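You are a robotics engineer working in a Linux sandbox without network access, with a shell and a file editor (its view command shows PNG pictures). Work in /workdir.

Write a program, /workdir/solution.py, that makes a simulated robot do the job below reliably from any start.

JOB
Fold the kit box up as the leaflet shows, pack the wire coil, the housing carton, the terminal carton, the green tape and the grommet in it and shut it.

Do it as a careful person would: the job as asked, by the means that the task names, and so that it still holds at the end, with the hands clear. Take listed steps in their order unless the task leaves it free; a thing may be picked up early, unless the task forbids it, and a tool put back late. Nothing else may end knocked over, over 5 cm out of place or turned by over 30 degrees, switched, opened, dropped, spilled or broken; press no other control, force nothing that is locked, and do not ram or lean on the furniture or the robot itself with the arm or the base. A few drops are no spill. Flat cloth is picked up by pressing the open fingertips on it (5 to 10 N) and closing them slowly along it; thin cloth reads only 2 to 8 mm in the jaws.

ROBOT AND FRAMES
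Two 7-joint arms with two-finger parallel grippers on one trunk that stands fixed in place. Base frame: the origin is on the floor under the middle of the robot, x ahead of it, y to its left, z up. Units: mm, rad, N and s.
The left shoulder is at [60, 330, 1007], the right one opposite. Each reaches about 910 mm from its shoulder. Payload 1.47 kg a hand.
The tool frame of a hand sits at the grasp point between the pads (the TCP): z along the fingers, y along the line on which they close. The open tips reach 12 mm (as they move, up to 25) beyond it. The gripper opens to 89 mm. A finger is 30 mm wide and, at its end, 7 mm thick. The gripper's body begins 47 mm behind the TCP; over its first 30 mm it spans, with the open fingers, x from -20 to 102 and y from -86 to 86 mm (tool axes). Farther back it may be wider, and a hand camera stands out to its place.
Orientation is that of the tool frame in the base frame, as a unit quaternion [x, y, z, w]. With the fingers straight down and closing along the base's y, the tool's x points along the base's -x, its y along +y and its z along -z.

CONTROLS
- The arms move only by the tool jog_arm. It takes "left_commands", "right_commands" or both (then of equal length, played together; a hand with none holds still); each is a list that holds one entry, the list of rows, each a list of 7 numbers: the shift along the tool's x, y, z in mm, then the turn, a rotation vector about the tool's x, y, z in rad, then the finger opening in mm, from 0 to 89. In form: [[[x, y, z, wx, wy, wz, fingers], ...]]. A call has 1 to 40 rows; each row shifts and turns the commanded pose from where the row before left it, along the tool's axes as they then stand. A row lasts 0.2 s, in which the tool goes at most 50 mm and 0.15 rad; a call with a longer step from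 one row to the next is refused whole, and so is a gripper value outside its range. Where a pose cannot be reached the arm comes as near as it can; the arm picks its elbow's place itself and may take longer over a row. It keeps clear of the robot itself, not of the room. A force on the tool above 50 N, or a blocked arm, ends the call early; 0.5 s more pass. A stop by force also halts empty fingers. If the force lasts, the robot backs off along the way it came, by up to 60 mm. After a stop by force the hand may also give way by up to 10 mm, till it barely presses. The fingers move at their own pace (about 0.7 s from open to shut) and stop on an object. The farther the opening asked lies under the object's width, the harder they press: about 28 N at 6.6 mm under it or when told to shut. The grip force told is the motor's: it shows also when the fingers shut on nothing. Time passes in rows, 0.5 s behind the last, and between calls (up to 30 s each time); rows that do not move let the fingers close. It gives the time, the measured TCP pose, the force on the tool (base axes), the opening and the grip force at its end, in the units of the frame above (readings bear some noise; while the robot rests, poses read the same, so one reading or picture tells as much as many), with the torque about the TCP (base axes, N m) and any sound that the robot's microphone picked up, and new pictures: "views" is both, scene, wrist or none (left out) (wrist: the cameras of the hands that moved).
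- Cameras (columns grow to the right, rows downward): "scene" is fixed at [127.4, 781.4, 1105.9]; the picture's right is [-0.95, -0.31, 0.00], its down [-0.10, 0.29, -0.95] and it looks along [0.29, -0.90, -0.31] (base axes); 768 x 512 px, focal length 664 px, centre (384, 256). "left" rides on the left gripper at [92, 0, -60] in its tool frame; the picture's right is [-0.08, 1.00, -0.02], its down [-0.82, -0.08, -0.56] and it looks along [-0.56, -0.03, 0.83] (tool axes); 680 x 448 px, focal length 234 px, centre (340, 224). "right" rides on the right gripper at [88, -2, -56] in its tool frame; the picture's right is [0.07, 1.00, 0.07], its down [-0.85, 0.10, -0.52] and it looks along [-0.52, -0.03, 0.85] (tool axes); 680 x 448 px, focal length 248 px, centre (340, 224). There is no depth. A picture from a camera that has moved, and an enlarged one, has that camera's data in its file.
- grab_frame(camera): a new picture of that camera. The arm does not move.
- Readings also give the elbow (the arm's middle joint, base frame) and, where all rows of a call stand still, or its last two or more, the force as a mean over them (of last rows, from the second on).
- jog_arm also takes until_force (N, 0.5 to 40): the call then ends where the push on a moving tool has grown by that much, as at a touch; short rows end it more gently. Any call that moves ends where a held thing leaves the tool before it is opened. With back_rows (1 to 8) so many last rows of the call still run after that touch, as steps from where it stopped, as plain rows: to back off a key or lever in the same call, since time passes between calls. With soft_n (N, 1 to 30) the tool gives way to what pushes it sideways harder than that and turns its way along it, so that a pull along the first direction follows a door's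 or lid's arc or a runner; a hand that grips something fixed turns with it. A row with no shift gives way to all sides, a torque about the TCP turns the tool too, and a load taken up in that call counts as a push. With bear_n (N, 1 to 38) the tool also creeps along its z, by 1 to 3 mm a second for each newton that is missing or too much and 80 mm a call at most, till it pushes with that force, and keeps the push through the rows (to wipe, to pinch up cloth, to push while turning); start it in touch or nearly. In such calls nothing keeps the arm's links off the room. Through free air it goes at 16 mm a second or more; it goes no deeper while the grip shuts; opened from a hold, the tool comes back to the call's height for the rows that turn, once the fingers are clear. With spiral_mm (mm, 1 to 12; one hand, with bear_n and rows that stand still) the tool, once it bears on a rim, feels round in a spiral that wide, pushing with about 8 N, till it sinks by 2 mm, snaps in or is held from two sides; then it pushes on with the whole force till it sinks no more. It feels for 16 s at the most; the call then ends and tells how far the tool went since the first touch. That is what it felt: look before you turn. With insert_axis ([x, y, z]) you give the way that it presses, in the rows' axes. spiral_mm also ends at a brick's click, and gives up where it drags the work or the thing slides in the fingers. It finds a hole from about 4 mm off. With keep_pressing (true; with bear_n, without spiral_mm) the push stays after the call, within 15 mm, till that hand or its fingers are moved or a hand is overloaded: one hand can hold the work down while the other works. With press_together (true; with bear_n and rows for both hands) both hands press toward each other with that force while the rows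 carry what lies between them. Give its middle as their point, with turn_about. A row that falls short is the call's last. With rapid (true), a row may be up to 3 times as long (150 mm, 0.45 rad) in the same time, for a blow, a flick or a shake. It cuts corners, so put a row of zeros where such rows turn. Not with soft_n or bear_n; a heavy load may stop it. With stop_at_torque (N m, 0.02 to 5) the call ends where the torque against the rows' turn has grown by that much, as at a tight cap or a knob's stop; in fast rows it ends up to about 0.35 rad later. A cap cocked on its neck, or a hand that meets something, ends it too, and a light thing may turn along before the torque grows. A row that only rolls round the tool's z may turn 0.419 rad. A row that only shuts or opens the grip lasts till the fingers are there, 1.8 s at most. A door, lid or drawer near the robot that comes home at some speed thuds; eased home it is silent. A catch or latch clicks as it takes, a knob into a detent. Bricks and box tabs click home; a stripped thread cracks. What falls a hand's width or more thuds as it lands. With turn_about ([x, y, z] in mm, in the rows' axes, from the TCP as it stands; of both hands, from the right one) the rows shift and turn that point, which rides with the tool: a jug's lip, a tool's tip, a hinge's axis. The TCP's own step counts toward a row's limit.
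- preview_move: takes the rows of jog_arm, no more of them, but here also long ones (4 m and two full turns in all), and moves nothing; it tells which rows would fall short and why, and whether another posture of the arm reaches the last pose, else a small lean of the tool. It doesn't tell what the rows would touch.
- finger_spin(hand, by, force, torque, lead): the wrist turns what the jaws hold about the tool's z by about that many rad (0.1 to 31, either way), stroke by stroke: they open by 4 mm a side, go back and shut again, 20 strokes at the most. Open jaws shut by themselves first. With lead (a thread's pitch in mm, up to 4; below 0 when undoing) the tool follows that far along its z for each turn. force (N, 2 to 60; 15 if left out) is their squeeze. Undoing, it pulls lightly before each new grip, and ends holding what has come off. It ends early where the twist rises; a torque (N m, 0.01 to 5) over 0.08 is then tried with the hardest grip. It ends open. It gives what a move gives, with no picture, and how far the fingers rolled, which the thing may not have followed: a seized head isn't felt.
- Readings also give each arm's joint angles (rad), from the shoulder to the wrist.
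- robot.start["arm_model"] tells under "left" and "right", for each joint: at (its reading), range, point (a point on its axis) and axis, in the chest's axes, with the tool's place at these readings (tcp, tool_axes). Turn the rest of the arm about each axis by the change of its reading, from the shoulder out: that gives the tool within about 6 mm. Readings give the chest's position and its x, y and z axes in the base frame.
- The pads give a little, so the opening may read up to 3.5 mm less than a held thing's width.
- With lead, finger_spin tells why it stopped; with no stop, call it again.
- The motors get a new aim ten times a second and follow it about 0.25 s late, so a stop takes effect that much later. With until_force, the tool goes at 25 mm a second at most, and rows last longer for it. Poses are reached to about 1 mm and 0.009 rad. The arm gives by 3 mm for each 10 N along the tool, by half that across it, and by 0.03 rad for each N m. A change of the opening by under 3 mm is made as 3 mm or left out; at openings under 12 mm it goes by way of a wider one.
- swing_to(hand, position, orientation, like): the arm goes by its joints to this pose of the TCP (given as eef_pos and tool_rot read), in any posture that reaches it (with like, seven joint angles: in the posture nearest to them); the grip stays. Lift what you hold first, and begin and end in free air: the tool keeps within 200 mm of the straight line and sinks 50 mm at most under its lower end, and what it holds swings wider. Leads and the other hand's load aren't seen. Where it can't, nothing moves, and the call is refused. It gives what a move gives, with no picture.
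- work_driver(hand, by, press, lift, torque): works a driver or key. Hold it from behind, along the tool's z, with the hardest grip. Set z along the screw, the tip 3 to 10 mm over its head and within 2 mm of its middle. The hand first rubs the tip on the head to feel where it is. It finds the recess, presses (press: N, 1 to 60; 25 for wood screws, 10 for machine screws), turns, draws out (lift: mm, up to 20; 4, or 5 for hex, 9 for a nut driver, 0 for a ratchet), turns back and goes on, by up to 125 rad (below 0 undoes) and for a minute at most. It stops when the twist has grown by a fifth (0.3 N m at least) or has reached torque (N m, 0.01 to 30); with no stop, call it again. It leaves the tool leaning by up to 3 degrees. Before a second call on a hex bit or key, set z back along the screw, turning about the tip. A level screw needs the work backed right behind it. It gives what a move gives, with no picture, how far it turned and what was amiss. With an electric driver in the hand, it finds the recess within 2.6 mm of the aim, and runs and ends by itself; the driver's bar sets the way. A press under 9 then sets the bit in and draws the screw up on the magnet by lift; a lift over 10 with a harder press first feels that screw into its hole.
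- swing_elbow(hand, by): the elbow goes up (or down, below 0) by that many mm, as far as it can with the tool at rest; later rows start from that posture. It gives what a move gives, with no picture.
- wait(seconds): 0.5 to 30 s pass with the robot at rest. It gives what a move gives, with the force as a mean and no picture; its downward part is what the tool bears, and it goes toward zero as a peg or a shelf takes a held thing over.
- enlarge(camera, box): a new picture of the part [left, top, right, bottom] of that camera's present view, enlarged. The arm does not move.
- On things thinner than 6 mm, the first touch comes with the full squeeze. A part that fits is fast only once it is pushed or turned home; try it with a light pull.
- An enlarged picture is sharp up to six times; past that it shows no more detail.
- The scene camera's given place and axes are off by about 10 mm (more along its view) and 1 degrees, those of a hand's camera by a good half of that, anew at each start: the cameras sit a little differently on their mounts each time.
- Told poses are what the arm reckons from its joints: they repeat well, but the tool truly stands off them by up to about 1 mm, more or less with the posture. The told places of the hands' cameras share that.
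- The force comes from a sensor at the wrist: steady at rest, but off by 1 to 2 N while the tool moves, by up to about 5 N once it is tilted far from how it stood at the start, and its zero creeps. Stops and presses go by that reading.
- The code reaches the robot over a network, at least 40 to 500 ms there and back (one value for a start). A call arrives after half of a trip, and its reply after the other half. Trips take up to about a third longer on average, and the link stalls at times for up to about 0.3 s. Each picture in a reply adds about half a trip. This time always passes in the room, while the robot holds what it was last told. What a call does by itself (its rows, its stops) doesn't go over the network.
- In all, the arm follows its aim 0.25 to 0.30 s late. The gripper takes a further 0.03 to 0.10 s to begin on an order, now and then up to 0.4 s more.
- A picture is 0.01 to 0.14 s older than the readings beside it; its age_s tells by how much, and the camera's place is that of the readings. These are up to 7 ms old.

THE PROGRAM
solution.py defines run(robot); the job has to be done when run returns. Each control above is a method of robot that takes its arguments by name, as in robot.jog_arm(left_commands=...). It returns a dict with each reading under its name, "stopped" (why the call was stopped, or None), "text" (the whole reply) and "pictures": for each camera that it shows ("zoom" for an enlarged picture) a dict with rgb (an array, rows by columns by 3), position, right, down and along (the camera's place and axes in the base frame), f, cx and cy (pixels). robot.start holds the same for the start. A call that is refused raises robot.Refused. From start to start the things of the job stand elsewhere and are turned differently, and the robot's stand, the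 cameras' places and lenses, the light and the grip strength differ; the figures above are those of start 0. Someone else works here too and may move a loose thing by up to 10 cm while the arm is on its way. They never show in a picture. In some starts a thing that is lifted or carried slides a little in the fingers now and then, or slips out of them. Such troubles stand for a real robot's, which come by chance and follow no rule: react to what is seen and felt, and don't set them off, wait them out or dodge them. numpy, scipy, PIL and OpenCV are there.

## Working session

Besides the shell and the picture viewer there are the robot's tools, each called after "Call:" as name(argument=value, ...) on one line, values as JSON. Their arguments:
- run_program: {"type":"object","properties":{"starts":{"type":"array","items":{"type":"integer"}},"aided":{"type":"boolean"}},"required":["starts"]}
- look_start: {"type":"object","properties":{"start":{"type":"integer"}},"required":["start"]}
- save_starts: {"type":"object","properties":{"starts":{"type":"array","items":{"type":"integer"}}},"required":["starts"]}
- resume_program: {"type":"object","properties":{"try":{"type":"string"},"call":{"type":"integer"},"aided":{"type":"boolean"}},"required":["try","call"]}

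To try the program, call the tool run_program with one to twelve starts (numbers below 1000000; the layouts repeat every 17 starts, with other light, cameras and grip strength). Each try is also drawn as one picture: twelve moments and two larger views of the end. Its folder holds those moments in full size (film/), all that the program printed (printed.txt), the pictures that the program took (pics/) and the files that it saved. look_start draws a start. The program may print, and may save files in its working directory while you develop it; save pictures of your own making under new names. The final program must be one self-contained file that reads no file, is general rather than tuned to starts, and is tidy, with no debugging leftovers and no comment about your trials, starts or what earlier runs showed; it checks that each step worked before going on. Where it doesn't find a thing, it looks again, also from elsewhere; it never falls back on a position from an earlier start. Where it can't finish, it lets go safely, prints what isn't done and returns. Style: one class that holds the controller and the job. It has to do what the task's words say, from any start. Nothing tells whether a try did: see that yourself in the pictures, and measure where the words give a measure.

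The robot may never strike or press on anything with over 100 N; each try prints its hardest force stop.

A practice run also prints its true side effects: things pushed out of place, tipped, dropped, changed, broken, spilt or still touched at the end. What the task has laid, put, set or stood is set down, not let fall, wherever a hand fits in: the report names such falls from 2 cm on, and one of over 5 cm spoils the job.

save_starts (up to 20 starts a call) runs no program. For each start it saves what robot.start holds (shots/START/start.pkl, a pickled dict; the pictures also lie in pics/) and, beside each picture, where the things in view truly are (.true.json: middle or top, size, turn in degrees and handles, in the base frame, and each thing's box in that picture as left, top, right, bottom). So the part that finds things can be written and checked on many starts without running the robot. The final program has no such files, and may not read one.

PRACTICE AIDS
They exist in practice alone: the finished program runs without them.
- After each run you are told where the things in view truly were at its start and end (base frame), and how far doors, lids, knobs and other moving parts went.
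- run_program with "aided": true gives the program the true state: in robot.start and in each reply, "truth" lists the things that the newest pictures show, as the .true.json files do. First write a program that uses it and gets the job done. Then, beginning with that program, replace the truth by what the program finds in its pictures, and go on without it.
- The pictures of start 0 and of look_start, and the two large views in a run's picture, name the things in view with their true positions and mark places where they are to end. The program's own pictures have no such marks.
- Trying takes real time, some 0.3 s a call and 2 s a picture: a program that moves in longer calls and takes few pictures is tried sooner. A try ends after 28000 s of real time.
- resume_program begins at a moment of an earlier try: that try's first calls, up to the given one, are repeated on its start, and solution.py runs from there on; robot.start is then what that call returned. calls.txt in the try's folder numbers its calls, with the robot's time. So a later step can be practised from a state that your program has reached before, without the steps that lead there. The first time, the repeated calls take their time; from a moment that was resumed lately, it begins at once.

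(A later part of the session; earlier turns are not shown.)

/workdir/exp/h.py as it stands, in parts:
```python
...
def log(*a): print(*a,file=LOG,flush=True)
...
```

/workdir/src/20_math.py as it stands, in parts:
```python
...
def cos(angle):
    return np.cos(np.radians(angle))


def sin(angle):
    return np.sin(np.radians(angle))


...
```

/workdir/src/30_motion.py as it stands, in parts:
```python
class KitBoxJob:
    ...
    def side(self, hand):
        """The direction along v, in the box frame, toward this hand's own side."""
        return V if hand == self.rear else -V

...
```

```bash
cd /workdir && cat src/70_folding.py
```

```text
    # ------------------------------------------------------------------ folding

    def press(self, hand, force, aim=STAY):
        """Bears on what lies under the fingertips with this box frame force, on the way to a waypoint and after it."""
        force = self.frame @ force
        axis = self.press_axis[hand] = unit(self.give(hand) @ force)
        self.try_move(hand, aim, *[STAY] * 6, swing=.06, bear_n=float(force @ axis), keep_pressing=True,
                      insert_axis=[*map(float, axis @ self.sent[hand][1])])

    def release(self, hand):
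        """Ends a press."""
        if hand in self.press_axis:
            self.sync(hand)
            away = Aim(self.tcp(hand) - self.press_axis.pop(hand) * 45, gap=self.gap[hand] + 4)
            self.try_move(hand, away, step=10)
            self.sync(hand)

    def pin(self, hand, u, v, sideways=0):
        """Holds the box down by its floor, with the hand leaning to its own side."""
        side = self.side(hand)
        self.travel(hand, self.aim(hand, U * u + side * v + Z * 17, upright(-side, side, 40), 50), 90)
        self.press(hand, U * sideways - Z * 30)

    def edge_pose(self, hand, edge, place, load=(0, 0, 0), finger=-1, share=1, yaw=-3.5, roll=5.5, step=None):
        """The waypoint that sets the narrow face of one of the two fingers against an edge of the card.

        The place is counted outward and upward from the edge as it lies flat. As the share goes
        to zero, the hand shuts and stands up straight.
        """
        local = np.column_stack([edge.out, edge.along, Z])
        tilt = local @ turn(Z, yaw * share) @ turn(X, roll * share) @ turn(Y, -1) @ local.T
        to_finger = edge.along * 29 * finger * share
        tip = edge.point + edge.out * place[0] + Z * place[1] + to_finger + tilt @ (edge.out * 15.5 - to_finger)
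        return self.aim(hand, tip, tilt @ upright(edge.camera), 50 * share * (share > .25), step, load)

    def catch_edge(self, hand, edge, push):
        """Pushes one finger's sharp corner against an edge, to lift it and hand it on to the other finger's face.

        Returns the edge where it was felt, and the waypoints of that lift.
        """
        def low(place, load=(0, 0, 0), step=None):
            return self.edge_pose(hand, edge, place, load, 1, 1, 3.5, -1, step)

        self.move(hand, low((-20, CARD + 5)))
        if self.touch(hand, 11):
            edge = edge._replace(point=edge.point + Z * np.clip(self.tip(hand)[2] - CARD - .8, -2, 1.5))
        lead = [low((-20, CARD + 5)), low((5, CARD + 5)), STAY, low((5, 0), Z * 2), low((0, 0), Z * 2 + edge.out)]
        depth = 0
        for _ in range(4):
            self.move(hand, *lead, low((depth, 0), edge.out * (push + 1.5) + Z * 3, 4))
            force, lead = self.force(hand) @ self.frame, []
            felt = force @ edge.out - .4 * max(0, force[2])
            depth -= np.clip((push - felt) * .7, -3, 5)
            if felt > push - 4:
                edge = edge._replace(point=edge.point + edge.out * depth)
                break
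        walk = ((0, 3), 1, 3.5, 1), ((-.3, 6.5), 1, 3.5, 5.5), ((-.3, 6.5), 1, 0, 5.5), ((-.3, 1), -1, -3.5, 5.5)
        return edge, [self.edge_pose(hand, edge, place, edge.out * push - Z, finger, 1, yaw, roll)
                      for place, finger, yaw, roll in walk]

    def fold_side(self, sign):
        """Folds a side wall so far inward that it springs back to upright; tells whether it was felt to the end."""
        out, length = U * sign, SIDE_EDGE - SIDE_CREASE
        outside = self.to_base(out * 165)
        hand = self.front if self.reach(self.front, outside) < REACH - 10 else self.nearer(outside)
        self.measure(hand)
        edge = Edge(out * SIDE_EDGE - self.side(hand) * 28, out, -self.side(hand), U)
        self.travel(hand, self.aim(hand, edge.point + Z * 25, gap=50), 70)
        self.pin(OTHER[hand], -35 * sign, 45, 5 * sign)
        edge, aims = self.catch_edge(hand, edge, 12)

        def against(angle, load, clear=0):
            radial, normal = out * cos(angle) + Z * sin(angle), out * sin(angle) - Z * cos(angle)
            point = radial * length - Z * 10 if angle < 90 else radial * (length - 10) + Z * CARD / 2
            point = point + normal * (CARD / 2 + clear)
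            apart = edge._replace(point=edge.point - edge.along * np.interp(angle, [60, 115], [0, 55]))
            share = np.interp(angle, [52, 85], [1, 0])
            return self.edge_pose(hand, apart, (point @ out - length, point[2]), normal * load, share=share)

        for angle in np.arange(14, 53, 7.5):
            place = length * (cos(angle) - 1), length * sin(angle) - np.interp(angle, [17, 52], [5.5, 9])
            load = out * np.interp(angle, [17, 52], [12, 3]) - Z * np.interp(angle, [17, 35], [2, 1])
            aims.append(self.edge_pose(hand, edge, place, load))
        self.move(hand, *aims, *(against(angle, 4) for angle in range(60, 141, 8)))
        if self.wait(hand) @ out < 1.5:
            return False
        for load in range(12, 26, 2):
            self.move(hand, against(150, load), STAY, STAY, STAY)
            corner = self.tip(hand) - edge.point - out * (15.5 - length) - Z * CARD / 2
            if heading([corner @ out, corner[2]]) > 140:
                break
        self.move(hand, against(150, 9))
        self.wait(hand, 8)
        self.move(hand, *(against(angle, 0, 5) for angle in (139, 127, 115, 102, 90)), against(90, 0, 20))
        points, outward, height = self.outline
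        flat = (points[:, 0] * sign < 88) | (abs(points[:, 1]) > 153)
        self.outline = Outline(points[flat], outward[flat], height)
        return True

    def fold_ear(self, hand, sign):
        """Swings an ear inward so far that it springs back to square; tells whether it was felt."""
        side, aims = self.side(hand), []
        hinge = U * sign * SIDE_CREASE + side * EAR_CREASE + Z * 21.5
        for angle in np.linspace(-65, 155, 16):
            along, behind = side * cos(angle) - U * sign * sin(angle), side * sin(angle) + U * sign * cos(angle)
            finger = max(abs(behind) @ [15, 6.5, 0], abs(behind) @ [8, 13, 0])
            aims.append(self.aim(hand, hinge + along * 44 + behind * (finger + CARD / 2)))
        self.travel(hand, aims[0], 70)
        self.move(hand, *aims)
        spring = self.wait(hand, 2)
        self.move(hand, *aims[:-8:-1], Aim(aims[-7].p + Z * 60))
        return (spring - self.wait(hand, 1)) @ behind > .25

    def straddle(self, v, z, gap, lean, step=5):
        """The waypoint of the front hand astride the front wall, with its inner fingertip at this place."""
        middle = V * v + Z * z - (V * cos(lean) + Z * sin(lean)) * gap / 2
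        return self.aim(self.front, middle, upright(U, -V, lean), gap, step)

    def raise_front(self):
        """Lifts the front panel by its edge until the inner wall hangs over the ears; tells whether it is felt."""
        hand = self.front
        edge = Edge(V * FRONT_EDGE, -V, U, -V)
        self.travel(hand, self.aim(hand, edge.point + Z * 25, upright(-V), 50), 90)
        edge, aims = self.catch_edge(hand, edge, 8)
        for inward, z, push in ((1.3, 9.5, 6), (5.3, 23, 4.5), (12.4, 36, 3.5), (24.3, 49, 3), (40.6, 60, 3)):
            aims += [self.edge_pose(hand, edge, (-inward, z), -V * push, step=8), STAY]
        for inward, z, share in ((59.4, 70, .5), (79.5, 82, 0), (103, 85.5, 0), (126, 82.5, 0), (140, 74.5, 0),
                                 (144.5, 66, 0)):
            load = Z * 2 * (1 - share) - V * (1 + share)
            aims.append(self.edge_pose(hand, edge, (-inward, z), load, share=share, step=8))
        self.move(hand, *aims)
        if self.wait(hand)[2] < 1.5:
            return False
        self.move(hand, *(self.straddle(-63, 64, gap, 0, None) for gap in range(0, 61, 12)), STAY)
        return True

    def roll_inner_wall(self):
        """Closes the inner wall on the front wall and presses its tabs home; tells whether the wall stands."""
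        hand = self.front
        for pose in ((-60, 64, 60, 20), (-56, 60, 58, 20), (-55, 52, 54, 20), (-55, 44, 52, 20), (-58, 35, 48, 20),
                     (-62, 27, 42, 16), (-68, 20, 33, 12), (-63, 8, 36, 0)):
            self.move(hand, self.straddle(*pose), STAY)
            if np.linalg.norm(self.force(hand)) > 22:
                break
        else:
            self.move(hand, *(self.straddle(gap - 98, 7, gap, 0) for gap in (28, 22, 16, 8, 0)), STAY, STAY)
        if self.width(hand) < 12:
            self.move(hand, self.straddle(-80, 14, 30, 0), STAY, self.aim(hand, [0, FRONT_WALL, 64], gap=30),
                      self.aim(hand, [0, FRONT_WALL + 3, 62]), STAY, STAY)
            self.press(hand, -Z * 27)
            stands = abs(self.tip(hand)[2] - RIM - 1) < 4
            self.release(hand)
            if stands:
                return True
        self.move(hand, self.straddle(-62, 100, 85, 20, 15), self.straddle(-62, 68, 85, 20))
        return False

    def pinch_front(self):
        """Takes the box by its front wall; tells whether the wall is in the fingers."""
        hand, wall = self.front, V * FRONT_WALL + Z * 15
        self.measure(hand)
        self.travel(hand, self.aim(hand, wall + Z * 47, gap=36), 75)
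        self.move(hand, STAY, self.aim(hand, wall, gap=36), self.aim(hand, wall), STAY, STAY)
        return 6 < self.width(hand) < 13

    def on_flap(self, lid, flap=0, gap=0, back=0, tilt=0):
        """The waypoint of the rear hand on the flap, at these angles of the lid, the flap and the whole box."""
        along = turn(U, tilt + lid + flap) @ V
        tip = tilted(tilt, lid_point(lid, 0, FLAP_CREASE)) + along * (16 + back)
        return self.aim(self.rear, tip, axes(-along, U), gap)

    def raise_back(self):
        """Tilts the box to take its flap and swings the lid up taut to fold the back wall; tells whether it held."""
        hand = self.rear

        def box(tilt):
            return self.aim(self.front, tilted(tilt, V * FRONT_WALL + Z * 15), turn(U, tilt) @ DOWN)

        if not 6 < self.width(self.front) < 13:
            insist('the front wall was not in the fingers', self.pinch_front)
        self.travel(hand, self.on_flap(-5, 0, 80, 75, 22), 190)
        self.move(self.front, *map(box, range(2, 23, 2)))
        if not any(self.pinch_card(hand, self.on_flap(sag, 0, 80, 60, 22), STAY, self.on_flap(sag, 0, 80, 0, 22),
                                   self.on_flap(sag, tilt=22)) for sag in (-5, -12, 0)):
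            self.move(self.front, *map(box, range(20, -1, -2)))
            return False
        tilts = range(22, -1, -2)
        self.move_both({self.front: [box(tilt) for tilt in tilts],
                        hand: [self.on_flap(28 - 1.5 * tilt, back=3, tilt=tilt) for tilt in tilts]})
        self.move(hand, *(self.on_flap(lid, back=3) for lid in range(35, 96, 6)))
        self.wait(hand, 8)
        held = self.width(hand) > 1.2
        self.move(hand, *map(self.on_flap, range(89, 34, -6)),
                  self.on_flap(35, 0, 60), STAY, self.on_flap(35, 0, 60, 70))
        return held

    def pinch_card(self, hand, *aims):
        """Goes through waypoints that end in a pinch; backs out again unless the fingers hold card."""
        self.move(hand, *aims, STAY, STAY)
        if 1.2 < self.width(hand) < 6:
            return True
        self.move(hand, *aims[-2::-1])
        return False

    def fold_wing(self, sign, lid):
        """Twists a wing of the lid, which rests at this angle, so far that it springs back to square."""
        hand, frame = self.rear, turn(U, lid)

        def pinch(angle, gap=0, back=0, slant=None):
            slant = slant or np.interp(angle, [15, 130], [8, 42])
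            across = frame @ (U * sign * cos(angle) + Z * sin(angle))
            away = frame @ V * cos(slant) + across * sin(slant)
            tip = lid_point(lid, sign * WING_CREASE, 301) + across * 29 + away * back
            return self.aim(hand, tip, axes(-away, -across), gap)

        self.move(hand, Aim(self.to_base([0, 400, 240])))
        if not self.pinch_card(hand, pinch(0, 80, 70), STAY, pinch(0, 80), pinch(0)):
            return False
        for stage in np.split(np.linspace(7.5, 150, 20), [13, 15, 17]):
            self.lift_elbow(hand)
            self.move(hand, *map(pinch, stage))
        self.wait(hand, 10)
        held = self.width(hand) > 1.2
        self.move(hand, *(pinch(angle, slant=42) for angle in np.linspace(140, 95, 6)),
                  pinch(95, 24, 0, 42), STAY, pinch(95, 24, 90, 42))
        return held

    def fold_flap(self, lid):
        """Tilts the flap of the lid, which rests at this angle, so far that it springs back to just under square."""
        hand, pinch = self.rear, self.on_flap
        self.move(hand, Aim(self.to_base([0, 420, 240])))
        self.lift_elbow(hand)
        if not self.pinch_card(hand, pinch(lid, 0, 80, 60), STAY, pinch(lid, 0, 80), pinch(lid)):
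            return False
        self.move(hand, *(pinch(lid + (3 - lid) * t, 132 * t) for t in np.linspace(0, 1, 14)))
        self.wait(hand, 8)
        held = self.width(hand) > 1.2
        self.move(hand, *(pinch(3 + 17 * t, 132 - 53 * t) for t in np.linspace(0, 1, 7)),
                  pinch(20, 79, 24), STAY, pinch(20, 79, 24, 70))
        return held

    def fold_sides(self):
        for sign in (-1, 1):
            insist('a side wall did not come up', self.fold_side, sign)

    def fold_front(self):
        self.measure(self.front)
        self.travel(self.front, self.aim(self.front, [60, -140, 90]), 90)
        self.pin(self.rear, 0, 50)
        for sign in (1, -1):
            insist('a front ear was not felt', self.fold_ear, self.front, sign)
        insist('the front wall did not come up', self.raise_front)
        insist('the inner wall did not lock', self.roll_inner_wall)
        self.outline, self.folded = TRAY, True

    def fold_back(self):
        insist('the front wall was not in the fingers', self.pinch_front)
        for sign in (1, -1):
            insist('a back ear was not felt', self.fold_ear, self.rear, sign)
        insist('the back wall did not come up', self.raise_back)

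    def fold_lid(self):
        rests = 33, 21, 45
        for sign in (-1, 1):
            if not any(self.fold_wing(sign, lid) for lid in rests):
                raise RuntimeError('a wing was not in the fingers')
        if not any(map(self.fold_flap, rests)):
            raise RuntimeError('the flap was not in the fingers')
        self.move(self.front, Aim(gap=30), STAY, STAY)
        self.measure(self.front)
```

```bash
cd /workdir && cat src/10_head.py src/12_things.py src/20_math.py src/30_motion.py
```

```text
"""Folds the kit box as its leaflet shows, packs the five parts in it and shuts it.

Box frame: the origin lies on the table under the middle of the box's floor, v points to the
lid, u to the side wall that is farther from the robot, z up. The hand on the lid's side is the
"rear" hand, the other the "front" hand. Lengths are in mm, forces in N, angles in degrees.
"""
import contextlib
import itertools
import re
from collections import namedtuple

import cv2
import numpy as np
from scipy import ndimage, optimize
from scipy.spatial.transform import Rotation

X, Y, Z = U, V, _ = np.eye(3)
HANDS = ('left', 'right')
SIDE = {'left': 1, 'right': -1}
OTHER = {'left': 'right', 'right': 'left'}
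OPEN = 89
REACH = 690
ARM, WRIST_BEHIND, WRIST_ASIDE = 624, 247, 76
HAND_CORNERS = [(0, 86, -45), (112, 35, -80), (-57, 30, -100), (0, 55, -200)]

# One waypoint of a hand: TCP, tool axes, finger opening, longest row. None keeps what was.
Aim = namedtuple('Aim', 'p R gap step', defaults=(None,) * 4)
STAY = Aim()

# The blank: card thickness, creases and half of its outline, in the box frame.
CARD = 2.8
SIDE_CREASE, SIDE_EDGE, EAR_CREASE, WING_CREASE = 91.6, 142.7, 93.2, 86.8
FRONT_EDGE, FRONT_WALL, BACK_CREASE, FLAP_CREASE = -203, -93.5, 96.5, 330.3
RIM = 52.7
HALF_BLANK = [(0, -203), (33, -203), (35, -206.5), (65, -206.5), (67, -203), (85.7, -203), (89, -156),
              (89, -152.7), (130.6, -152.7), (140.8, -132.5), (140.8, -94), (142.7, -92), (142.7, 92),
              (140.8, 94), (140.8, 132.5), (130.6, 152.7), (92, 152.7), (113, 171), (130, 199.5),
              (130, 307), (88, 323.6), (82.2, 331), (70.5, 373.3), (0, 373.3)]
HALF_TRAY = [(0, -98.3), (92.2, -98.3), (92.2, 90)]
# The walls of the folded box, and the wings and the flap of its open lid: half width, first v, last v.
WALLS, LID = (91, -93, 92), (88, 92, 330)

# How far the fingers close beyond a part's width: by steps until it is held, or fully if it is sturdy and tapers.
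GENTLE, FIRM = (4, 7.5, 11, 14.5), (OPEN,)
# The parts: colour, rough size, the heights of their widest outline and of the fingertips that take them,
# the squeeze, and their place in the box as (u, v, heading of the hand's camera while they are set down).
Part = namedtuple('Part', 'colour size widest grip_height squeezes slot')
PARTS = {'wire coil': Part('red', (79, 77, 17), 9, 2, FIRM, (38, -38, 45)),
         'housing carton': Part('white', (70, 48, 30), 30, 6, GENTLE, (44, 47, 90)),
         'terminal carton': Part('yellow', (62, 42, 26), 26, 6, GENTLE, (-45, -48, 0)),
         'green tape': Part('green', (54, 54, 19), 19, 3, GENTLE, (-38, 11, 67)),
         'grommet': Part('black', (41, 41, 26), 6, 2, FIRM, (-22, 64, 94))}

# What shows of the box from above: points of its edge on the table, their outward directions, its height there.
Outline = namedtuple('Outline', 'points outward height')
# An edge of the blank: a point of it, the directions outward and along it, and that of the lifting hand's camera.
Edge = namedtuple('Edge', 'point out along camera')
# A part as a picture shows it: how doubtful that is, its foot's middle, its outline's size and heading.
Sighting = namedtuple('Sighting', 'doubt middle size angle')
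# A way to take a part: its merit, the room left, whether it fits into the box, the place on the table,
# the tool axes, the opening, the part's width, and how much the fingers open to let go.
Grip = namedtuple('Grip', 'worth room fits spot R gap width play')

CELL = 5
GRID = np.stack(np.meshgrid(np.arange(0, 1100, CELL), np.arange(-950, 950, CELL), 0., indexing='ij'), -1)[:, :, 0]


def insist(failure, step, *arguments, tries=3):
    """Repeats a step until it tells that it worked."""
    if not any(step(*arguments) for _ in range(tries)):
        raise RuntimeError(failure)


def unit(v):
    return np.asarray(v, float) / np.linalg.norm(v)


def turn(axis, angle):
    return Rotation.from_rotvec(unit(axis) * np.radians(angle)).as_matrix()


def cos(angle):
    return np.cos(np.radians(angle))


def sin(angle):
    return np.sin(np.radians(angle))


def heading(v):
    return np.degrees(np.arctan2(v[1], v[0]))


def level(angle):
    """The horizontal direction with this heading."""
    return X * cos(angle) + Y * sin(angle)


def wrap(angle, period=360):
    return (angle + period / 2) % period - period / 2


def axes(fingers, camera):
    """Tool axes with the fingers along one direction and the camera toward another."""
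    z = unit(fingers)
    x = unit(camera - z * (camera @ z))
    return np.column_stack([x, np.cross(z, x), z])


def upright(camera, toward=X, lean=0):
    """Tool axes with the fingers down and the wrist leaning toward a direction."""
    return axes(-Z * cos(lean) - toward * sin(lean), camera)


DOWN, SCOOP, SLANTED = upright(U), upright(U, V, 45), upright(-V, V, 45)


def tip_length(gap):
    """How far the fingertips reach beyond the TCP at this opening."""
    return np.interp(gap, [0, 20, 45, 60, 75, 89], [24, 25, 23.5, 21.3, 17.5, 12.2])


def forward(arm, q):
    """TCP, tool axes and Jacobian (mm and rad for each rad) of an arm at joint angles q."""
    R, t, points, spindles = np.eye(3), np.zeros(3), [], []
    turns = Rotation.from_rotvec(arm['axis'] * (q - arm['at'])[:, None]).as_matrix()
    for M, point, axis in zip(turns, arm['point'], arm['axis']):
        points.append(R @ point + t)
        spindles.append(R @ axis)
        t, R = t + R @ (point - M @ point), R @ M
    tcp = R @ arm['tcp'] + t
    return tcp, R @ arm['tool_axes'], np.hstack([np.cross(spindles, tcp - points), spindles]).T


def inverse(arm, q, p, R, rounds=4):
    """Joint angles near q for a pose; the wrist's roll is left without limits."""
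    q = np.array(q, float)
    scale = np.array([300., 300, 300, 1, 1, 1])
    for _ in range(rounds):
        tcp, tool, J = forward(arm, q)
        J = J / scale[:, None]
        error = np.r_[p - tcp, Rotation.from_matrix(R @ tool.T).as_rotvec()] / scale
        change = J.T @ np.linalg.solve(J @ J.T + 1e-3 * np.eye(6), error)
        q += change / max(1, abs(change).max() / .4)
    return q


def lid_point(angle, u, v, inward=0):
    """Where a point of the flat lid is in the box frame once the back wall has turned by this angle."""
    return V * BACK_CREASE + Z * CARD / 2 + turn(U, angle) @ [u, v - BACK_CREASE, inward]


def tilted(angle, point):
    """Where a point of the box is once the box is lifted by its front wall and tilted by this angle."""
    return V * FRONT_WALL + Z * angle * .6 + turn(U, angle) @ (point - V * FRONT_WALL)


def slab_distance(points, half_width, first, last):
    """The level distance of box frame points from a rectangle that lies along v; below zero inside."""
    d = np.stack([abs(points[..., 0]) - half_width, abs(points[..., 1] - (first + last) / 2) - (last - first) / 2])
    return np.hypot(*np.maximum(d, 0)) + np.minimum(d.max(0), 0)


def flat_distance(points):
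    """The level distance of box frame points from the flat blank."""
    return np.min([slab_distance(points, *slab) for slab in ((143, -153, 153), (88, -207, 373), (130, 175, 315))], 0)


class KitBoxJob:
    def __init__(self, robot):
        self.robot = robot
        self.now = dict(robot.start)
        self.gap = dict.fromkeys(HANDS, OPEN)
        self.sent, self.arm, self.mount, self.press_axis = {}, {}, {}, {}
        self.lens_error = {hand: np.zeros(14) for hand in HANDS}
        chest = np.array(robot.start['chest position'])
        for hand in HANDS:
            self.sync(hand)
            arm = {key: np.array(value, float) for key, value in robot.start['arm_model'][hand].items()}
            arm.update(point=arm['point'] + chest, tcp=arm['tcp'] + chest, tool_axes=arm['tool_axes'].T)
            self.arm[hand] = arm
            self.mount[hand] = self.tool(hand).T @ (robot.start['pictures'][hand]['position'] - self.tcp(hand))
        self.set_pose([0, 0, 740], Y)
        self.outline = BLANK
        self.inland = self.room = np.full(GRID.shape[:2], 1000.)
        self.bare = self.card_tint = self.stop = None
        self.parts, self.folded = {}, False

    # ------------------------------------------------------------------ readings

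    def tcp(self, hand):
        return np.array(self.now[hand + '_eef_pos'], float)

    def tool(self, hand):
        return Rotation.from_quat(self.now[hand + '_tool_rot']).as_matrix()

    def width(self, hand):
        return self.now[hand + '_gripper_width']

    def force(self, hand):
        return np.array(self.now[hand + '_ft_force'], float)

    def joints(self, hand):
        return np.array(self.now[hand + '_joint angles'], float)

    def shoulder(self, hand):
        return self.arm[hand]['point'][0]

    def side(self, hand):
        """The direction along v, in the box frame, toward this hand's own side."""
        return V if hand == self.rear else -V

    def tip(self, hand):
        """The point between the fingertips, in the box frame."""
        return self.to_box(self.tcp(hand) + self.tool(hand)[:, 2] * tip_length(self.width(hand)))

    def to_base(self, points):
        return self.origin + np.asarray(points, float) @ self.frame.T

    def to_box(self, points):
        return (points - self.origin) @ self.frame

    def jacobian(self, hand, point):
        """How a point that rides on the hand shifts and turns with each joint."""
        J = forward(self.arm[hand], self.joints(hand))[2]
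        return np.vstack([J[:3] + np.cross(J[3:].T, point - self.tcp(hand)).T, J[3:]])

    def give(self, hand):
        """How far the fingertips yield to a force, in mm for each N."""
        R = self.tool(hand)
        J = self.jacobian(hand, self.tcp(hand) + R[:, 2] * tip_length(0))[:3]
        return J @ np.diag([1.1] * 4 + [1.5] * 3) @ J.T / 1e6 + R @ np.diag([.13, .13, .26]) @ R.T

    # ------------------------------------------------------------------ motion

    def sync(self, *hands):
        self.sent.update({hand: (self.tcp(hand), self.tool(hand)) for hand in hands})

    def aim(self, hand, tip, R=DOWN, gap=0, step=None, load=(0, 0, 0)):
        """The waypoint for fingertips that bear a load at this place with these tool axes, all in the box frame."""
        tip, R = self.to_base(tip), axes(self.frame @ R[:, 2], self.frame @ R[:, 0])
        return Aim(tip - R[:, 2] * tip_length(gap) - self.give(hand) @ self.frame @ load, R, gap, step)

    def eased(self, hand, p, R):
        """The pose, leaning about the fingertips toward the shoulder as far as the arm's length calls for."""
        wrist = p - R[:, 2] * WRIST_BEHIND - self.shoulder(hand)
        spindle = np.cross(R[:, 2], wrist)
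        excess = np.hypot(wrist @ R[:, 2], np.linalg.norm(spindle) - WRIST_ASIDE) - ARM
        leaning = turn(spindle, max(0, excess) / 4.2) @ R
        return p + (R - leaning)[:, 2] * tip_length(0), leaning

    def path(self, hand, aims, step, swing):
        """One pose for each row through the waypoints, rolling the way that the wrist allows."""
        (p, R), gap, q, poses = self.sent[hand], self.gap[hand], self.joints(hand), []
        arm = self.arm[hand]
        for aim in aims:
            goal, Q = p if aim.p is None else aim.p, R if aim.R is None else aim.R
            if aim.p is not None:
                goal, Q = self.eased(hand, goal, Q)
            gap = gap if aim.gap is None else aim.gap
            quat = Rotation.from_matrix(R.T @ Q).as_quat()
            roll = wrap(2 * np.degrees(np.arctan2(quat[2], quat[3])))
            lean = Rotation.from_matrix(R.T @ Q @ turn(Z, -roll)).as_rotvec()
            options = []
            for roll in (roll, roll - np.copysign(360, roll)):
                n = int(np.ceil(max(.5, np.linalg.norm(goal - p) / (aim.step or step),
                                    np.hypot(np.linalg.norm(lean), np.radians(roll)) / swing)))
                leg = [Aim(p + (goal - p) * t, R @ Rotation.from_rotvec(lean * t).as_matrix() @ turn(Z, roll * t), gap)
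                       for t in np.arange(1, n + 1) / n]
                end = q
                for pose in leg[2::3] + leg[-1:]:
                    end = inverse(arm, end, pose.p, pose.R, 3)
                options.append((abs(end[6]), leg, end))
                if abs(end[6]) < np.pi or n < 3:
                    break
            _, leg, q = min(options, key=lambda option: option[0])
            poses += leg
            p, R = goal, Q
        return poses

    def jog(self, paths, options):
        """Sends poses as the rows of one call; returns why it was cut short, if it was."""
        rows = {}
        for hand, path in paths.items():
            path = self.path(hand, path[:1], 49, .149) + path[1:]
            rows[hand + '_commands'] = [[
                [*map(float, R.T @ (b.p - p)), *map(float, Rotation.from_matrix(R.T @ b.R).as_rotvec()),
                 float(np.clip(b.gap, 0, OPEN))] for (p, R, *_), b in zip([self.sent[hand]] + path, path)]]
            self.sent[hand], self.gap[hand] = path[-1][:2], path[-1].gap
        count = max(len(own) for own, in rows.values())
        for own, in rows.values():
            own += [[0] * 6 + own[-1][6:]] * (count - len(own))
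        self.note(self.robot.jog_arm(**rows, **options))
        stop = self.now['stopped']
        for hand in paths:
            lag = np.linalg.norm(self.tcp(hand) - self.sent[hand][0])
            if 'bear_n' in options:
                self.sync(hand)
            elif lag > 6 + 1.2 * np.linalg.norm(self.force(hand)):
                self.sync(hand)
                stop = f'the {hand} arm fell short by {lag:.0f} mm'
        return stop

    def move_both(self, plans, step=45, swing=.14, **options):
        """Plays waypoints for one or both hands; tells whether they ran to their end.

        Card that springs off shut fingers ends a call like a lost load, so that stop is passed over.
        A blocked arm goes on once, if its elbow can be drawn in.
        """
        paths = {hand: self.path(hand, aims, step, swing) for hand, aims in plans.items()}
        length, done, blocked = max(map(len, paths.values())), 0, False
        for path in paths.values():
            path += path[-1:] * (length - len(path))
        while done < length:
            self.stop = self.jog({hand: path[done:done + 36] for hand, path in paths.items()}, options)
            halt = re.search(r'row (\d+).*(left the tool|blocked)', self.stop or '')
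            if not self.stop:
                done += 36
            elif halt and halt[2] == 'left the tool':
                done += int(halt[1])
            elif halt and not blocked and any([self.lift_elbow(hand) for hand in paths]):
                done, blocked = done + int(halt[1]) - 1, True
            else:
                return False
        return True

    def note(self, reply):
        self.now.update({'stopped': None, **reply})
        if self.now['stopped']:
            self.sync(*HANDS)

    def try_move(self, hand, *aims, **options):
        return self.move_both({hand: aims}, **options)

    def move(self, hand, *aims, **options):
        if not self.try_move(hand, *aims, **options):
            raise RuntimeError(f'a move was stopped: {self.stop}')

    def wait(self, hand, seconds=.5):
        """Rests; returns the mean force on a hand, in the box frame."""
        self.note(self.robot.wait(seconds=seconds))
        return self.now.get(hand + '_mean force', self.force(hand)) @ self.frame

    def travel(self, hand, aim, height):
        """Goes up, across with the fingertips at least this high over the table, and down to the aim."""
        self.lift_elbow(hand)
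        self.sync(hand)
        floor = [-np.inf, -np.inf, self.origin[2] + height + tip_length(0)]
        self.move(hand, Aim(np.maximum(self.tcp(hand), floor)), Aim(np.maximum(aim.p, floor), aim.R, aim.gap), aim)

    def touch(self, hand, depth, step=1.5, force=2):
        """Goes down by up to this depth; tells whether the hand met something."""
        return not self.try_move(hand, Aim(self.sent[hand][0] - Z * depth), step=step, until_force=force)

    def park(self, *hands):
        """Puts the hands up beside the work, with the elbows over the shoulders."""
        for hand in hands:
            self.release(hand)
            place = np.array([480, 390 * SIDE[hand], self.origin[2] + 320])
            if np.linalg.norm(self.tcp(hand) - place) > 20:
                self.travel(hand, Aim(place, upright(X), OPEN), 220)
            q = self.joints(hand)
            if abs(q[2]) > .4:
                self.note(self.robot.swing_to(
                    hand=hand, position=self.now[hand + '_eef_pos'], orientation=self.now[hand + '_tool_rot'],
                    like=[float(angle) for angle in (q[0] + q[2], q[1], 0, q[3], 0, q[5], q[6])]))
                self.sync(hand)

    def stray(self, hand):
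        """How far an elbow stands outward of its arm, toward the room."""
        outward = level(self.bearing(hand, self.tcp(hand) - self.tool(hand)[:, 2] * WRIST_BEHIND) + 90 * SIDE[hand])
        return outward @ (self.now[hand + '_elbow'] - self.shoulder(hand))

    def lift_elbow(self, hand):
        """Brings an elbow that has strayed back up over its arm; tells whether it came in."""
        before = self.stray(hand)
        if before > 35:
            with contextlib.suppress(self.robot.Refused):
                self.note(self.robot.swing_elbow(hand=hand, by=150))
        return self.stray(hand) < before - 20

    def reach(self, hand, points):
        return np.linalg.norm((points - self.shoulder(hand))[..., :2], axis=-1)

    def bearing(self, hand, point):
        return heading(point - self.shoulder(hand))

    def nearer(self, point):
        return min(HANDS, key=lambda hand: self.reach(hand, point))

    def within(self, hand, point, nearest, farthest):
        """The point, drawn along its bearing into a range of distances from the shoulder."""
        reach = self.reach(hand, point)
        return point + level(self.bearing(hand, point)) * (np.clip(reach, nearest, farthest) - reach)
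```

```bash
cd /workdir && cat exp/h.py exp/r.py; grep -n "fold_ear" runs/083_start81/log.txt | cut -c1-220
```

```text
import pickle, traceback, time, os
np.set_printoptions(precision=1, suppress=True, linewidth=220)
SH={'left side':'LS','right side':'RS','left front ear':'lfe','right front ear':'rfe','left back ear':'lbe','right back ear':'rbe','front wall':'FW','wall top':'top','inner wall':'in','back wall':'BW','lid':'lid','lid flap':'flap','left lid wing':'lw','right lid wing':'rw'}
LOG=open('log.txt','w')
def log(*a): print(*a,file=LOG,flush=True)
class Spy:
    def __init__(s,r,n=0): s.r=r; s.n=n; s.start=r.start; s.Refused=r.Refused; s.T={}; s.live={}; s.ey=(0,0); s.fmax=0; s.take(r.start)
    def take(s,r):
        if 'truth' in r: s.live={t['name']:t for t in r['truth']}; s.T.update(s.live)
        if 'right_elbow' in r:
            s.ey=min(s.ey,(r['right_elbow'][1],s.n))
            for h in HANDS:
                if SIDE[h]*r[h+'_elbow'][1]>450 and s.n>3: log('   elbow',s.n,h,r[h+'_elbow'],np.array(r[h+'_joint angles']),r[h+'_eef_pos'])
    def __getattr__(s,k):
        def f(**kw):
            s.kw=kw; s.n+=1; r=getattr(s.r,k)(**kw); s.take(r)
            if k=='swing_elbow': log('   swing',s.n,kw['hand'],r[kw['hand']+'_elbow'],np.array(r[kw['hand']+'_joint angles']))
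            if r.get('stopped') and 'changed by as much' not in r['text'] or r.get('heard'): log('   !',s.n,r.get('stopped'),r.get('heard'))
            return r
        return f
def boxpose(L):
    t=L['kit box']; A=[(0,0)]; C=[t['centre'][:2]]
    for k,a in [('left side',(-91.6,0)),('right side',(91.6,0)),('back wall',(0,96.6)),('front wall',(0,-96.6))]:
        if 'kit box '+k in L: A.append(a); C.append(L['kit box '+k]['pivot'][:2])
    for k in ('lid','lid flap','inner wall'):
        if 'kit box '+k in L:
            c=np.array(L['kit box '+k]['centre'][:2]); A.append((0,(c-C[0])@turn(Z,t['yaw'])[:2,1])); C.append(c)
    A=np.array(A,float); C=np.array(C); a=A-A.mean(0); c=C-C.mean(0)
    yaw=np.degrees(np.arctan2((a[:,0]*c[:,1]-a[:,1]*c[:,0]).sum(),(a*c).sum())) if len(A)>1 else t['yaw']
    return np.array([*(C.mean(0)-turn(Z,yaw)[:2,:2]@A.mean(0)),0]),yaw
def show(j,tag,h=None):
    S=j.robot; last=j.__dict__.setdefault('last',{}); ch={k:v['now'] for k,v in sorted(S.live.items()) if 'now' in v and abs(v['now']-last.get(k,0))>1.5}; last.update(ch); t=S.live.get('kit box'); b=''
    if t:
        o,yaw=boxpose(S.live); e=np.array([*j.to_box(o)[:2],wrap(yaw+90-heading(j.frame[:,1]),180),t['tilt']])
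        if abs(e-last.get('box',9)).max()>.9: last['box']=e; b='box %.1f %.1f %.1f'%tuple(e[:3])+(' T%d'%t['tilt'] if t['tilt'] else '')
    log('%d t%.0f'%(S.n,j.now['time_s']),tag,*((h[0],'(%.1f %.1f %.1f)'%tuple(j.tip(h)),'F(%.1f %.1f %.1f)'%tuple(j.force(h)@j.frame),'w%.1f/%.0f'%(j.width(h),j.now[h+'_grip_force'])) if h else ()),' '.join('%s %.0f'%(SH[k[8:]],v) for k,v in ch.items()),b)
import sys
VERBOSE=set('press release catch_edge fold_side fold_ear raise_front roll_inner_wall pinch_front raise_back fold_wing fold_flap pinch_card shut_lid tuck_flap take set_down'.split())
_note=KitBoxJob.note
def note(j,r):
    _note(j,r); f=sys._getframe(1); h=None
    while f and f.f_code.co_name in('jog','move_both','try_move','move','touch','g'):
        if 'plans' in f.f_locals: h=j.lasthand=list(f.f_locals['plans'])[-1]
        f=f.f_back
    if f.f_code.co_name in('shut_lid','tuck_flap') and r.get('stopped'): log('    stop:',r['stopped'][:40])
    if f.f_code.co_name in VERBOSE: show(j,'    '+f.f_code.co_name+(' %s s%.0f'%(j.joints(j.rear),j.stray(j.rear)) if f.f_code.co_name in('fold_wing','fold_flap') else ''),h or j.__dict__.get('lasthand'))
KitBoxJob.note=note
def trace(name,extra=None,when=None):
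    f=getattr(KitBoxJob,name)
    def g(j,*a,**k):
        r=f(j,*a,**k); h=a[0] if a and isinstance(a[0],str) and a[0] in HANDS else None
        if when and not when(*a): return r
        show(j,'  '+name+' '+' '.join(x for x in a if isinstance(x,str) and x not in HANDS)+(' '+str(extra(j,r,*a,**k)) if extra else ''),h); return r
    setattr(KitBoxJob,name,g)
def parterr(j,n):
    t=j.robot.T.get(n); s=j.parts.get(n)
    return s and '%s %s d%.1f'%(j.to_box(s.middle)[:2].round(),np.array(s.size).round(),s.doubt)+(' err %s z%.0f %s'%(((s.middle-t['centre'])@j.frame)[:2],t['centre'][2]-j.origin[2],'T%d'%t['tilt'] if t.get('tilt') else '') if t else '')
trace('fit_outline',lambda j,r,*a,**k:'%.2f'%r[0])
trace('inspect',lambda j,r,n:parterr(j,n)); trace('seek'); trace('drag')
trace('take',lambda j,r,h,n,g:'%s room%.0f w%.1f fits%d'%(r,g.room,g.width,g.fits)); trace('set_down',lambda j,r,h,tcp,*a:'%s dz%.1f'%(r,j.tcp(h)[2]-tcp[2])); trace('transfer',lambda j,r,h,n,*a:'%s %s'%(r,parterr(j,n)))
trace('work_pose',lambda j,r:'%s %.0f -> %s %.0f strain %.0f'%(j.origin,heading(j.frame[:,1])-90,r[0],heading(r[1][:,1])-90,j.strain(r[0][None],r[1])[0]))
trace('survey',lambda j,r:'dz %.1f '%(j.origin[2]-j.robot.T.get('kit box',{}).get('foot_top_z',[0])[0])+' | '.join(parterr(j,n) or '-' for n in PARTS))
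trace('wait',lambda j,r,h,*a:'%.2f %.2f %.2f'%tuple(r),lambda h,s=0:s>.6)
_mb=KitBoxJob.move_both
def move_both(j,plans,*a,**k):
    r=_mb(j,plans,*a,**k)
    if not r and 'arm fell short' in j.stop: log('   ! short',j.robot.n,j.stop,j.now['text'].split('time_s')[0][:200].replace('\n',' '))
    return r
KitBoxJob.move_both=move_both
VIEWS=[]
_photo=KitBoxJob.photo
def photo(j,h):
    v=_photo(j,h); VIEWS.append(dict({k:x for k,x in v.items() if k!='clear'},n=j.robot.n,truth=dict(j.robot.live),origin=j.origin.copy(),frame=j.frame.copy(),outline=tuple(j.outline))); return v
KitBoxJob.photo=photo
def play(robot,steps,resume=None):
    S=Spy(robot)
    if resume:
        j=KitBoxJob.__new__(KitBoxJob); d=pickle.load(open(resume,'rb')); S.n=d.pop('n'); S.T=dict(d.pop('T'),**S.T); j.__dict__.update(d,robot=S,outline=Outline(*d['outline']),parts={k:Sighting(*v) for k,v in d['parts'].items()}); j.note(robot.start)
    else: j=KitBoxJob(S)
    done=[]
    try:
        for s in steps:
            (getattr(j,s) if isinstance(s,str) else lambda:s(j))(); name=s if isinstance(s,str) else s.__name__
            show(j,'== '+name); done.append('%s:%d'%(name,S.n))
            pickle.dump(dict(j.__dict__,robot=None,outline=tuple(j.outline),n=S.n,T=S.T,parts={k:tuple(v) for k,v in j.parts.items()},now={k:v for k,v in j.now.items() if k!='pictures'}),open('state_%s.pkl'%name,'wb'))
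    except Exception as e:
        log(traceback.format_exc()); print('FAILED',S.n,repr(e)[:200],[f.name for f in traceback.extract_tb(e.__traceback__)][1:])
        log(j.now.get('text','').split('time_s')[0], [l for l in j.now.get('text','').split('\n') if 'short' in l or 'reach' in l])
        for h in HANDS: show(j,'fail',h); log(j.joints(h))
    pickle.dump(VIEWS,open('views.pkl','wb')); print(*done,'elbow %.0f@%d'%S.ey); return j
ALL=['survey','lay_out','fold_sides','fold_front','fold_back','fold_lid','pack','shut','let_go']
def run(robot):
    j=play(robot,ALL); j.wait('left',20)
62:120 t260     fold_ear l (57.7 -60.5 21.3) F(-0.8 -0.2 -0.1) w0.0/22 lfe 152 LS 82 
64:122 t265     fold_ear l (57.4 -125.8 80.7) F(-0.1 -0.4 -0.2) w0.0/23 lfe 87 
66:125 t273     fold_ear l (-56.4 -60.1 21.8) F(-0.1 -1.1 -0.2) w0.0/23 rfe 153 RS 86 
68:127 t278     fold_ear l (-56.9 -124.7 82.0) F(0.1 -0.5 -0.1) w0.0/23 rfe 86 
70:130 t285     fold_ear l (-57.0 -61.5 21.9) F(-0.0 -0.6 -0.3) w0.0/23 rfe 152 
72:132 t290     fold_ear l (-57.6 -125.5 81.6) F(-0.4 -0.2 -0.4) w0.0/23 rfe 89 
74:135 t298     fold_ear l (-56.3 -61.2 21.1) F(-0.0 -0.8 -0.1) w0.0/23 rfe 151 RS 84 
76:137 t303     fold_ear l (-57.1 -126.4 80.8) F(0.1 -0.4 -0.4) w0.0/23 rfe 90 
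83:    insist('a front ear was not felt', self.fold_ear, self.front, sign)
```

```bash
cd /workdir && sed -n 55,80p runs/083_start81/log.txt | cut -c1-200; cat > t33.py <<'E'
import re,glob,numpy as np
rows=[]
for f in sorted(glob.glob('runs/0[678]*/log.txt')):
    L=open(f).read().split('\n')
    seq=[]
    for i,l in enumerate(L):
        if ' fold_ear ' in l and i+1<len(L) and ' wait ' in L[i+1]:
            m=re.search(r'wait (\S+) (\S+) (\S+) (\w) \((\S+) (\S+) (\S+)\)',L[i+1])
            if m: seq.append([float(m[k]) for k in (1,2,3,5,6,7)])
    out=[]
    for a,b in zip(seq[::2],seq[1::2]):
        d=np.array(a[:3])-b[:3]; sign=np.sign(a[3]); side=np.array([0,np.sign(a[4]),0]); an=np.radians(155)
        behind=side*np.sin(an)+np.array([sign,0,0])*np.cos(an); along=side*np.cos(an)-np.array([sign,0,0])*np.sin(an)
        out.append((d@behind,d@along,d[2])); rows.append((sign,side[1],d@behind,d@along,d[2]))
rows=np.array(rows)
for s in (1,-1):
    for v in (-1,1):
        r=rows[(rows[:,0]==s)&(rows[:,1]==v)][:,2:]
        print(s,v,len(r),r.mean(0).round(2),r.std(0).round(2),np.sort(r[:,0])[:6].round(2))
E
python3 t33.py
```

```text
109 t232   wait  6.50 2.26 9.60 l (72.7 -25.5 23.9) F(6.3 2.0 9.2) w0.0/22 lbe -32 lfe -32 LS 148 
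110 t234     fold_side l (128.0 -1.6 42.1) F(-0.4 0.0 0.1) w0.0/23 lbe -14 lfe -14 LS 88 
110 t234 == fold_sides  
111 t235     release r (-33.3 39.0 36.0) F(-0.1 0.1 -0.2) w52.4/0 RS 81 
   ! short 111 the right arm fell short by 19 mm 
115 t244   fit_outline  0.96  
118 t253     press r (-2.9 50.9 11.4) F(-0.5 -0.4 29.5) w52.4/8  
120 t260     fold_ear l (57.7 -60.5 21.3) F(-0.8 -0.2 -0.1) w0.0/22 lfe 152 LS 82 
121 t262   wait  -0.82 -0.38 -0.05 l (57.7 -60.5 21.3) F(-0.8 -0.5 -0.1) w0.0/22  
122 t265     fold_ear l (57.4 -125.8 80.7) F(-0.1 -0.4 -0.2) w0.0/23 lfe 87 
123 t266   wait  -0.14 -0.50 -0.18 l (57.7 -125.7 80.7) F(-0.2 -0.5 -0.2) w0.0/22  
125 t273     fold_ear l (-56.4 -60.1 21.8) F(-0.1 -1.1 -0.2) w0.0/23 rfe 153 RS 86 
126 t275   wait  -0.03 -0.69 -0.05 l (-56.4 -60.2 21.8) F(0.2 -0.5 -0.1) w0.0/22  
127 t278     fold_ear l (-56.9 -124.7 82.0) F(0.1 -0.5 -0.1) w0.0/23 rfe 86 
128 t279   wait  -0.01 -0.44 -0.22 l (-56.9 -124.6 81.6) F(0.1 -0.4 -0.3) w0.0/23  
130 t285     fold_ear l (-57.0 -61.5 21.9) F(-0.0 -0.6 -0.3) w0.0/23 rfe 152 
131 t288   wait  0.13 -0.21 -0.11 l (-57.0 -61.7 21.9) F(0.1 -0.3 -0.1) w0.0/23  
132 t290     fold_ear l (-57.6 -125.5 81.6) F(-0.4 -0.2 -0.4) w0.0/23 rfe 89 
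133 t292   wait  -0.15 -0.48 -0.42 l (-57.8 -125.6 81.9) F(-0.1 -0.5 -0.4) w0.0/22  
135 t298     fold_ear l (-56.3 -61.2 21.1) F(-0.0 -0.8 -0.1) w0.0/23 rfe 151 RS 84 
136 t300   wait  0.26 -0.36 -0.04 l (-56.3 -61.4 21.1) F(0.3 -0.4 -0.1) w0.0/22  
137 t303     fold_ear l (-57.1 -126.4 80.8) F(0.1 -0.4 -0.4) w0.0/23 rfe 90 
138 t304   wait  0.08 -0.47 -0.23 l (-57.5 -126.2 81.5) F(-0.1 -0.4 -0.2) w0.0/23  
Traceback (most recent call last):
  File "solution.py", line 1492, in play
    (getattr(j,s) if isinstance(s,str) else lambda:s(j))(); name=s if isinstance(s,str) else s.__name__Traceback (most recent call last):
  File "/workdir/t33.py", line 18, in <module>
    r=rows[(rows[:,0]==s)&(rows[:,1]==v)][:,2:]
            ~~~~^^^^^
IndexError: too many indices for array: array is 1-dimensional, but 2 were indexed
```

```bash
cd /workdir && sed -i 's/wait (\\S+)/wait +(\\S+)/' t33.py && python3 t33.py
```

```text
1 -1 65 [0.55 0.04 0.18] [0.17 0.19 0.17] [0.11 0.12 0.28 0.3  0.31 0.31]
1 1 63 [ 0.58  0.12 -0.08] [0.17 0.2  0.19] [0.24 0.26 0.27 0.29 0.3  0.32]
-1 -1 65 [0.56 0.02 0.21] [0.21 0.22 0.18] [0.09 0.12 0.14 0.26 0.28 0.29]
-1 1 64 [0.59 0.1  0.04] [0.16 0.21 0.25] [0.21 0.23 0.28 0.35 0.35 0.36]
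```

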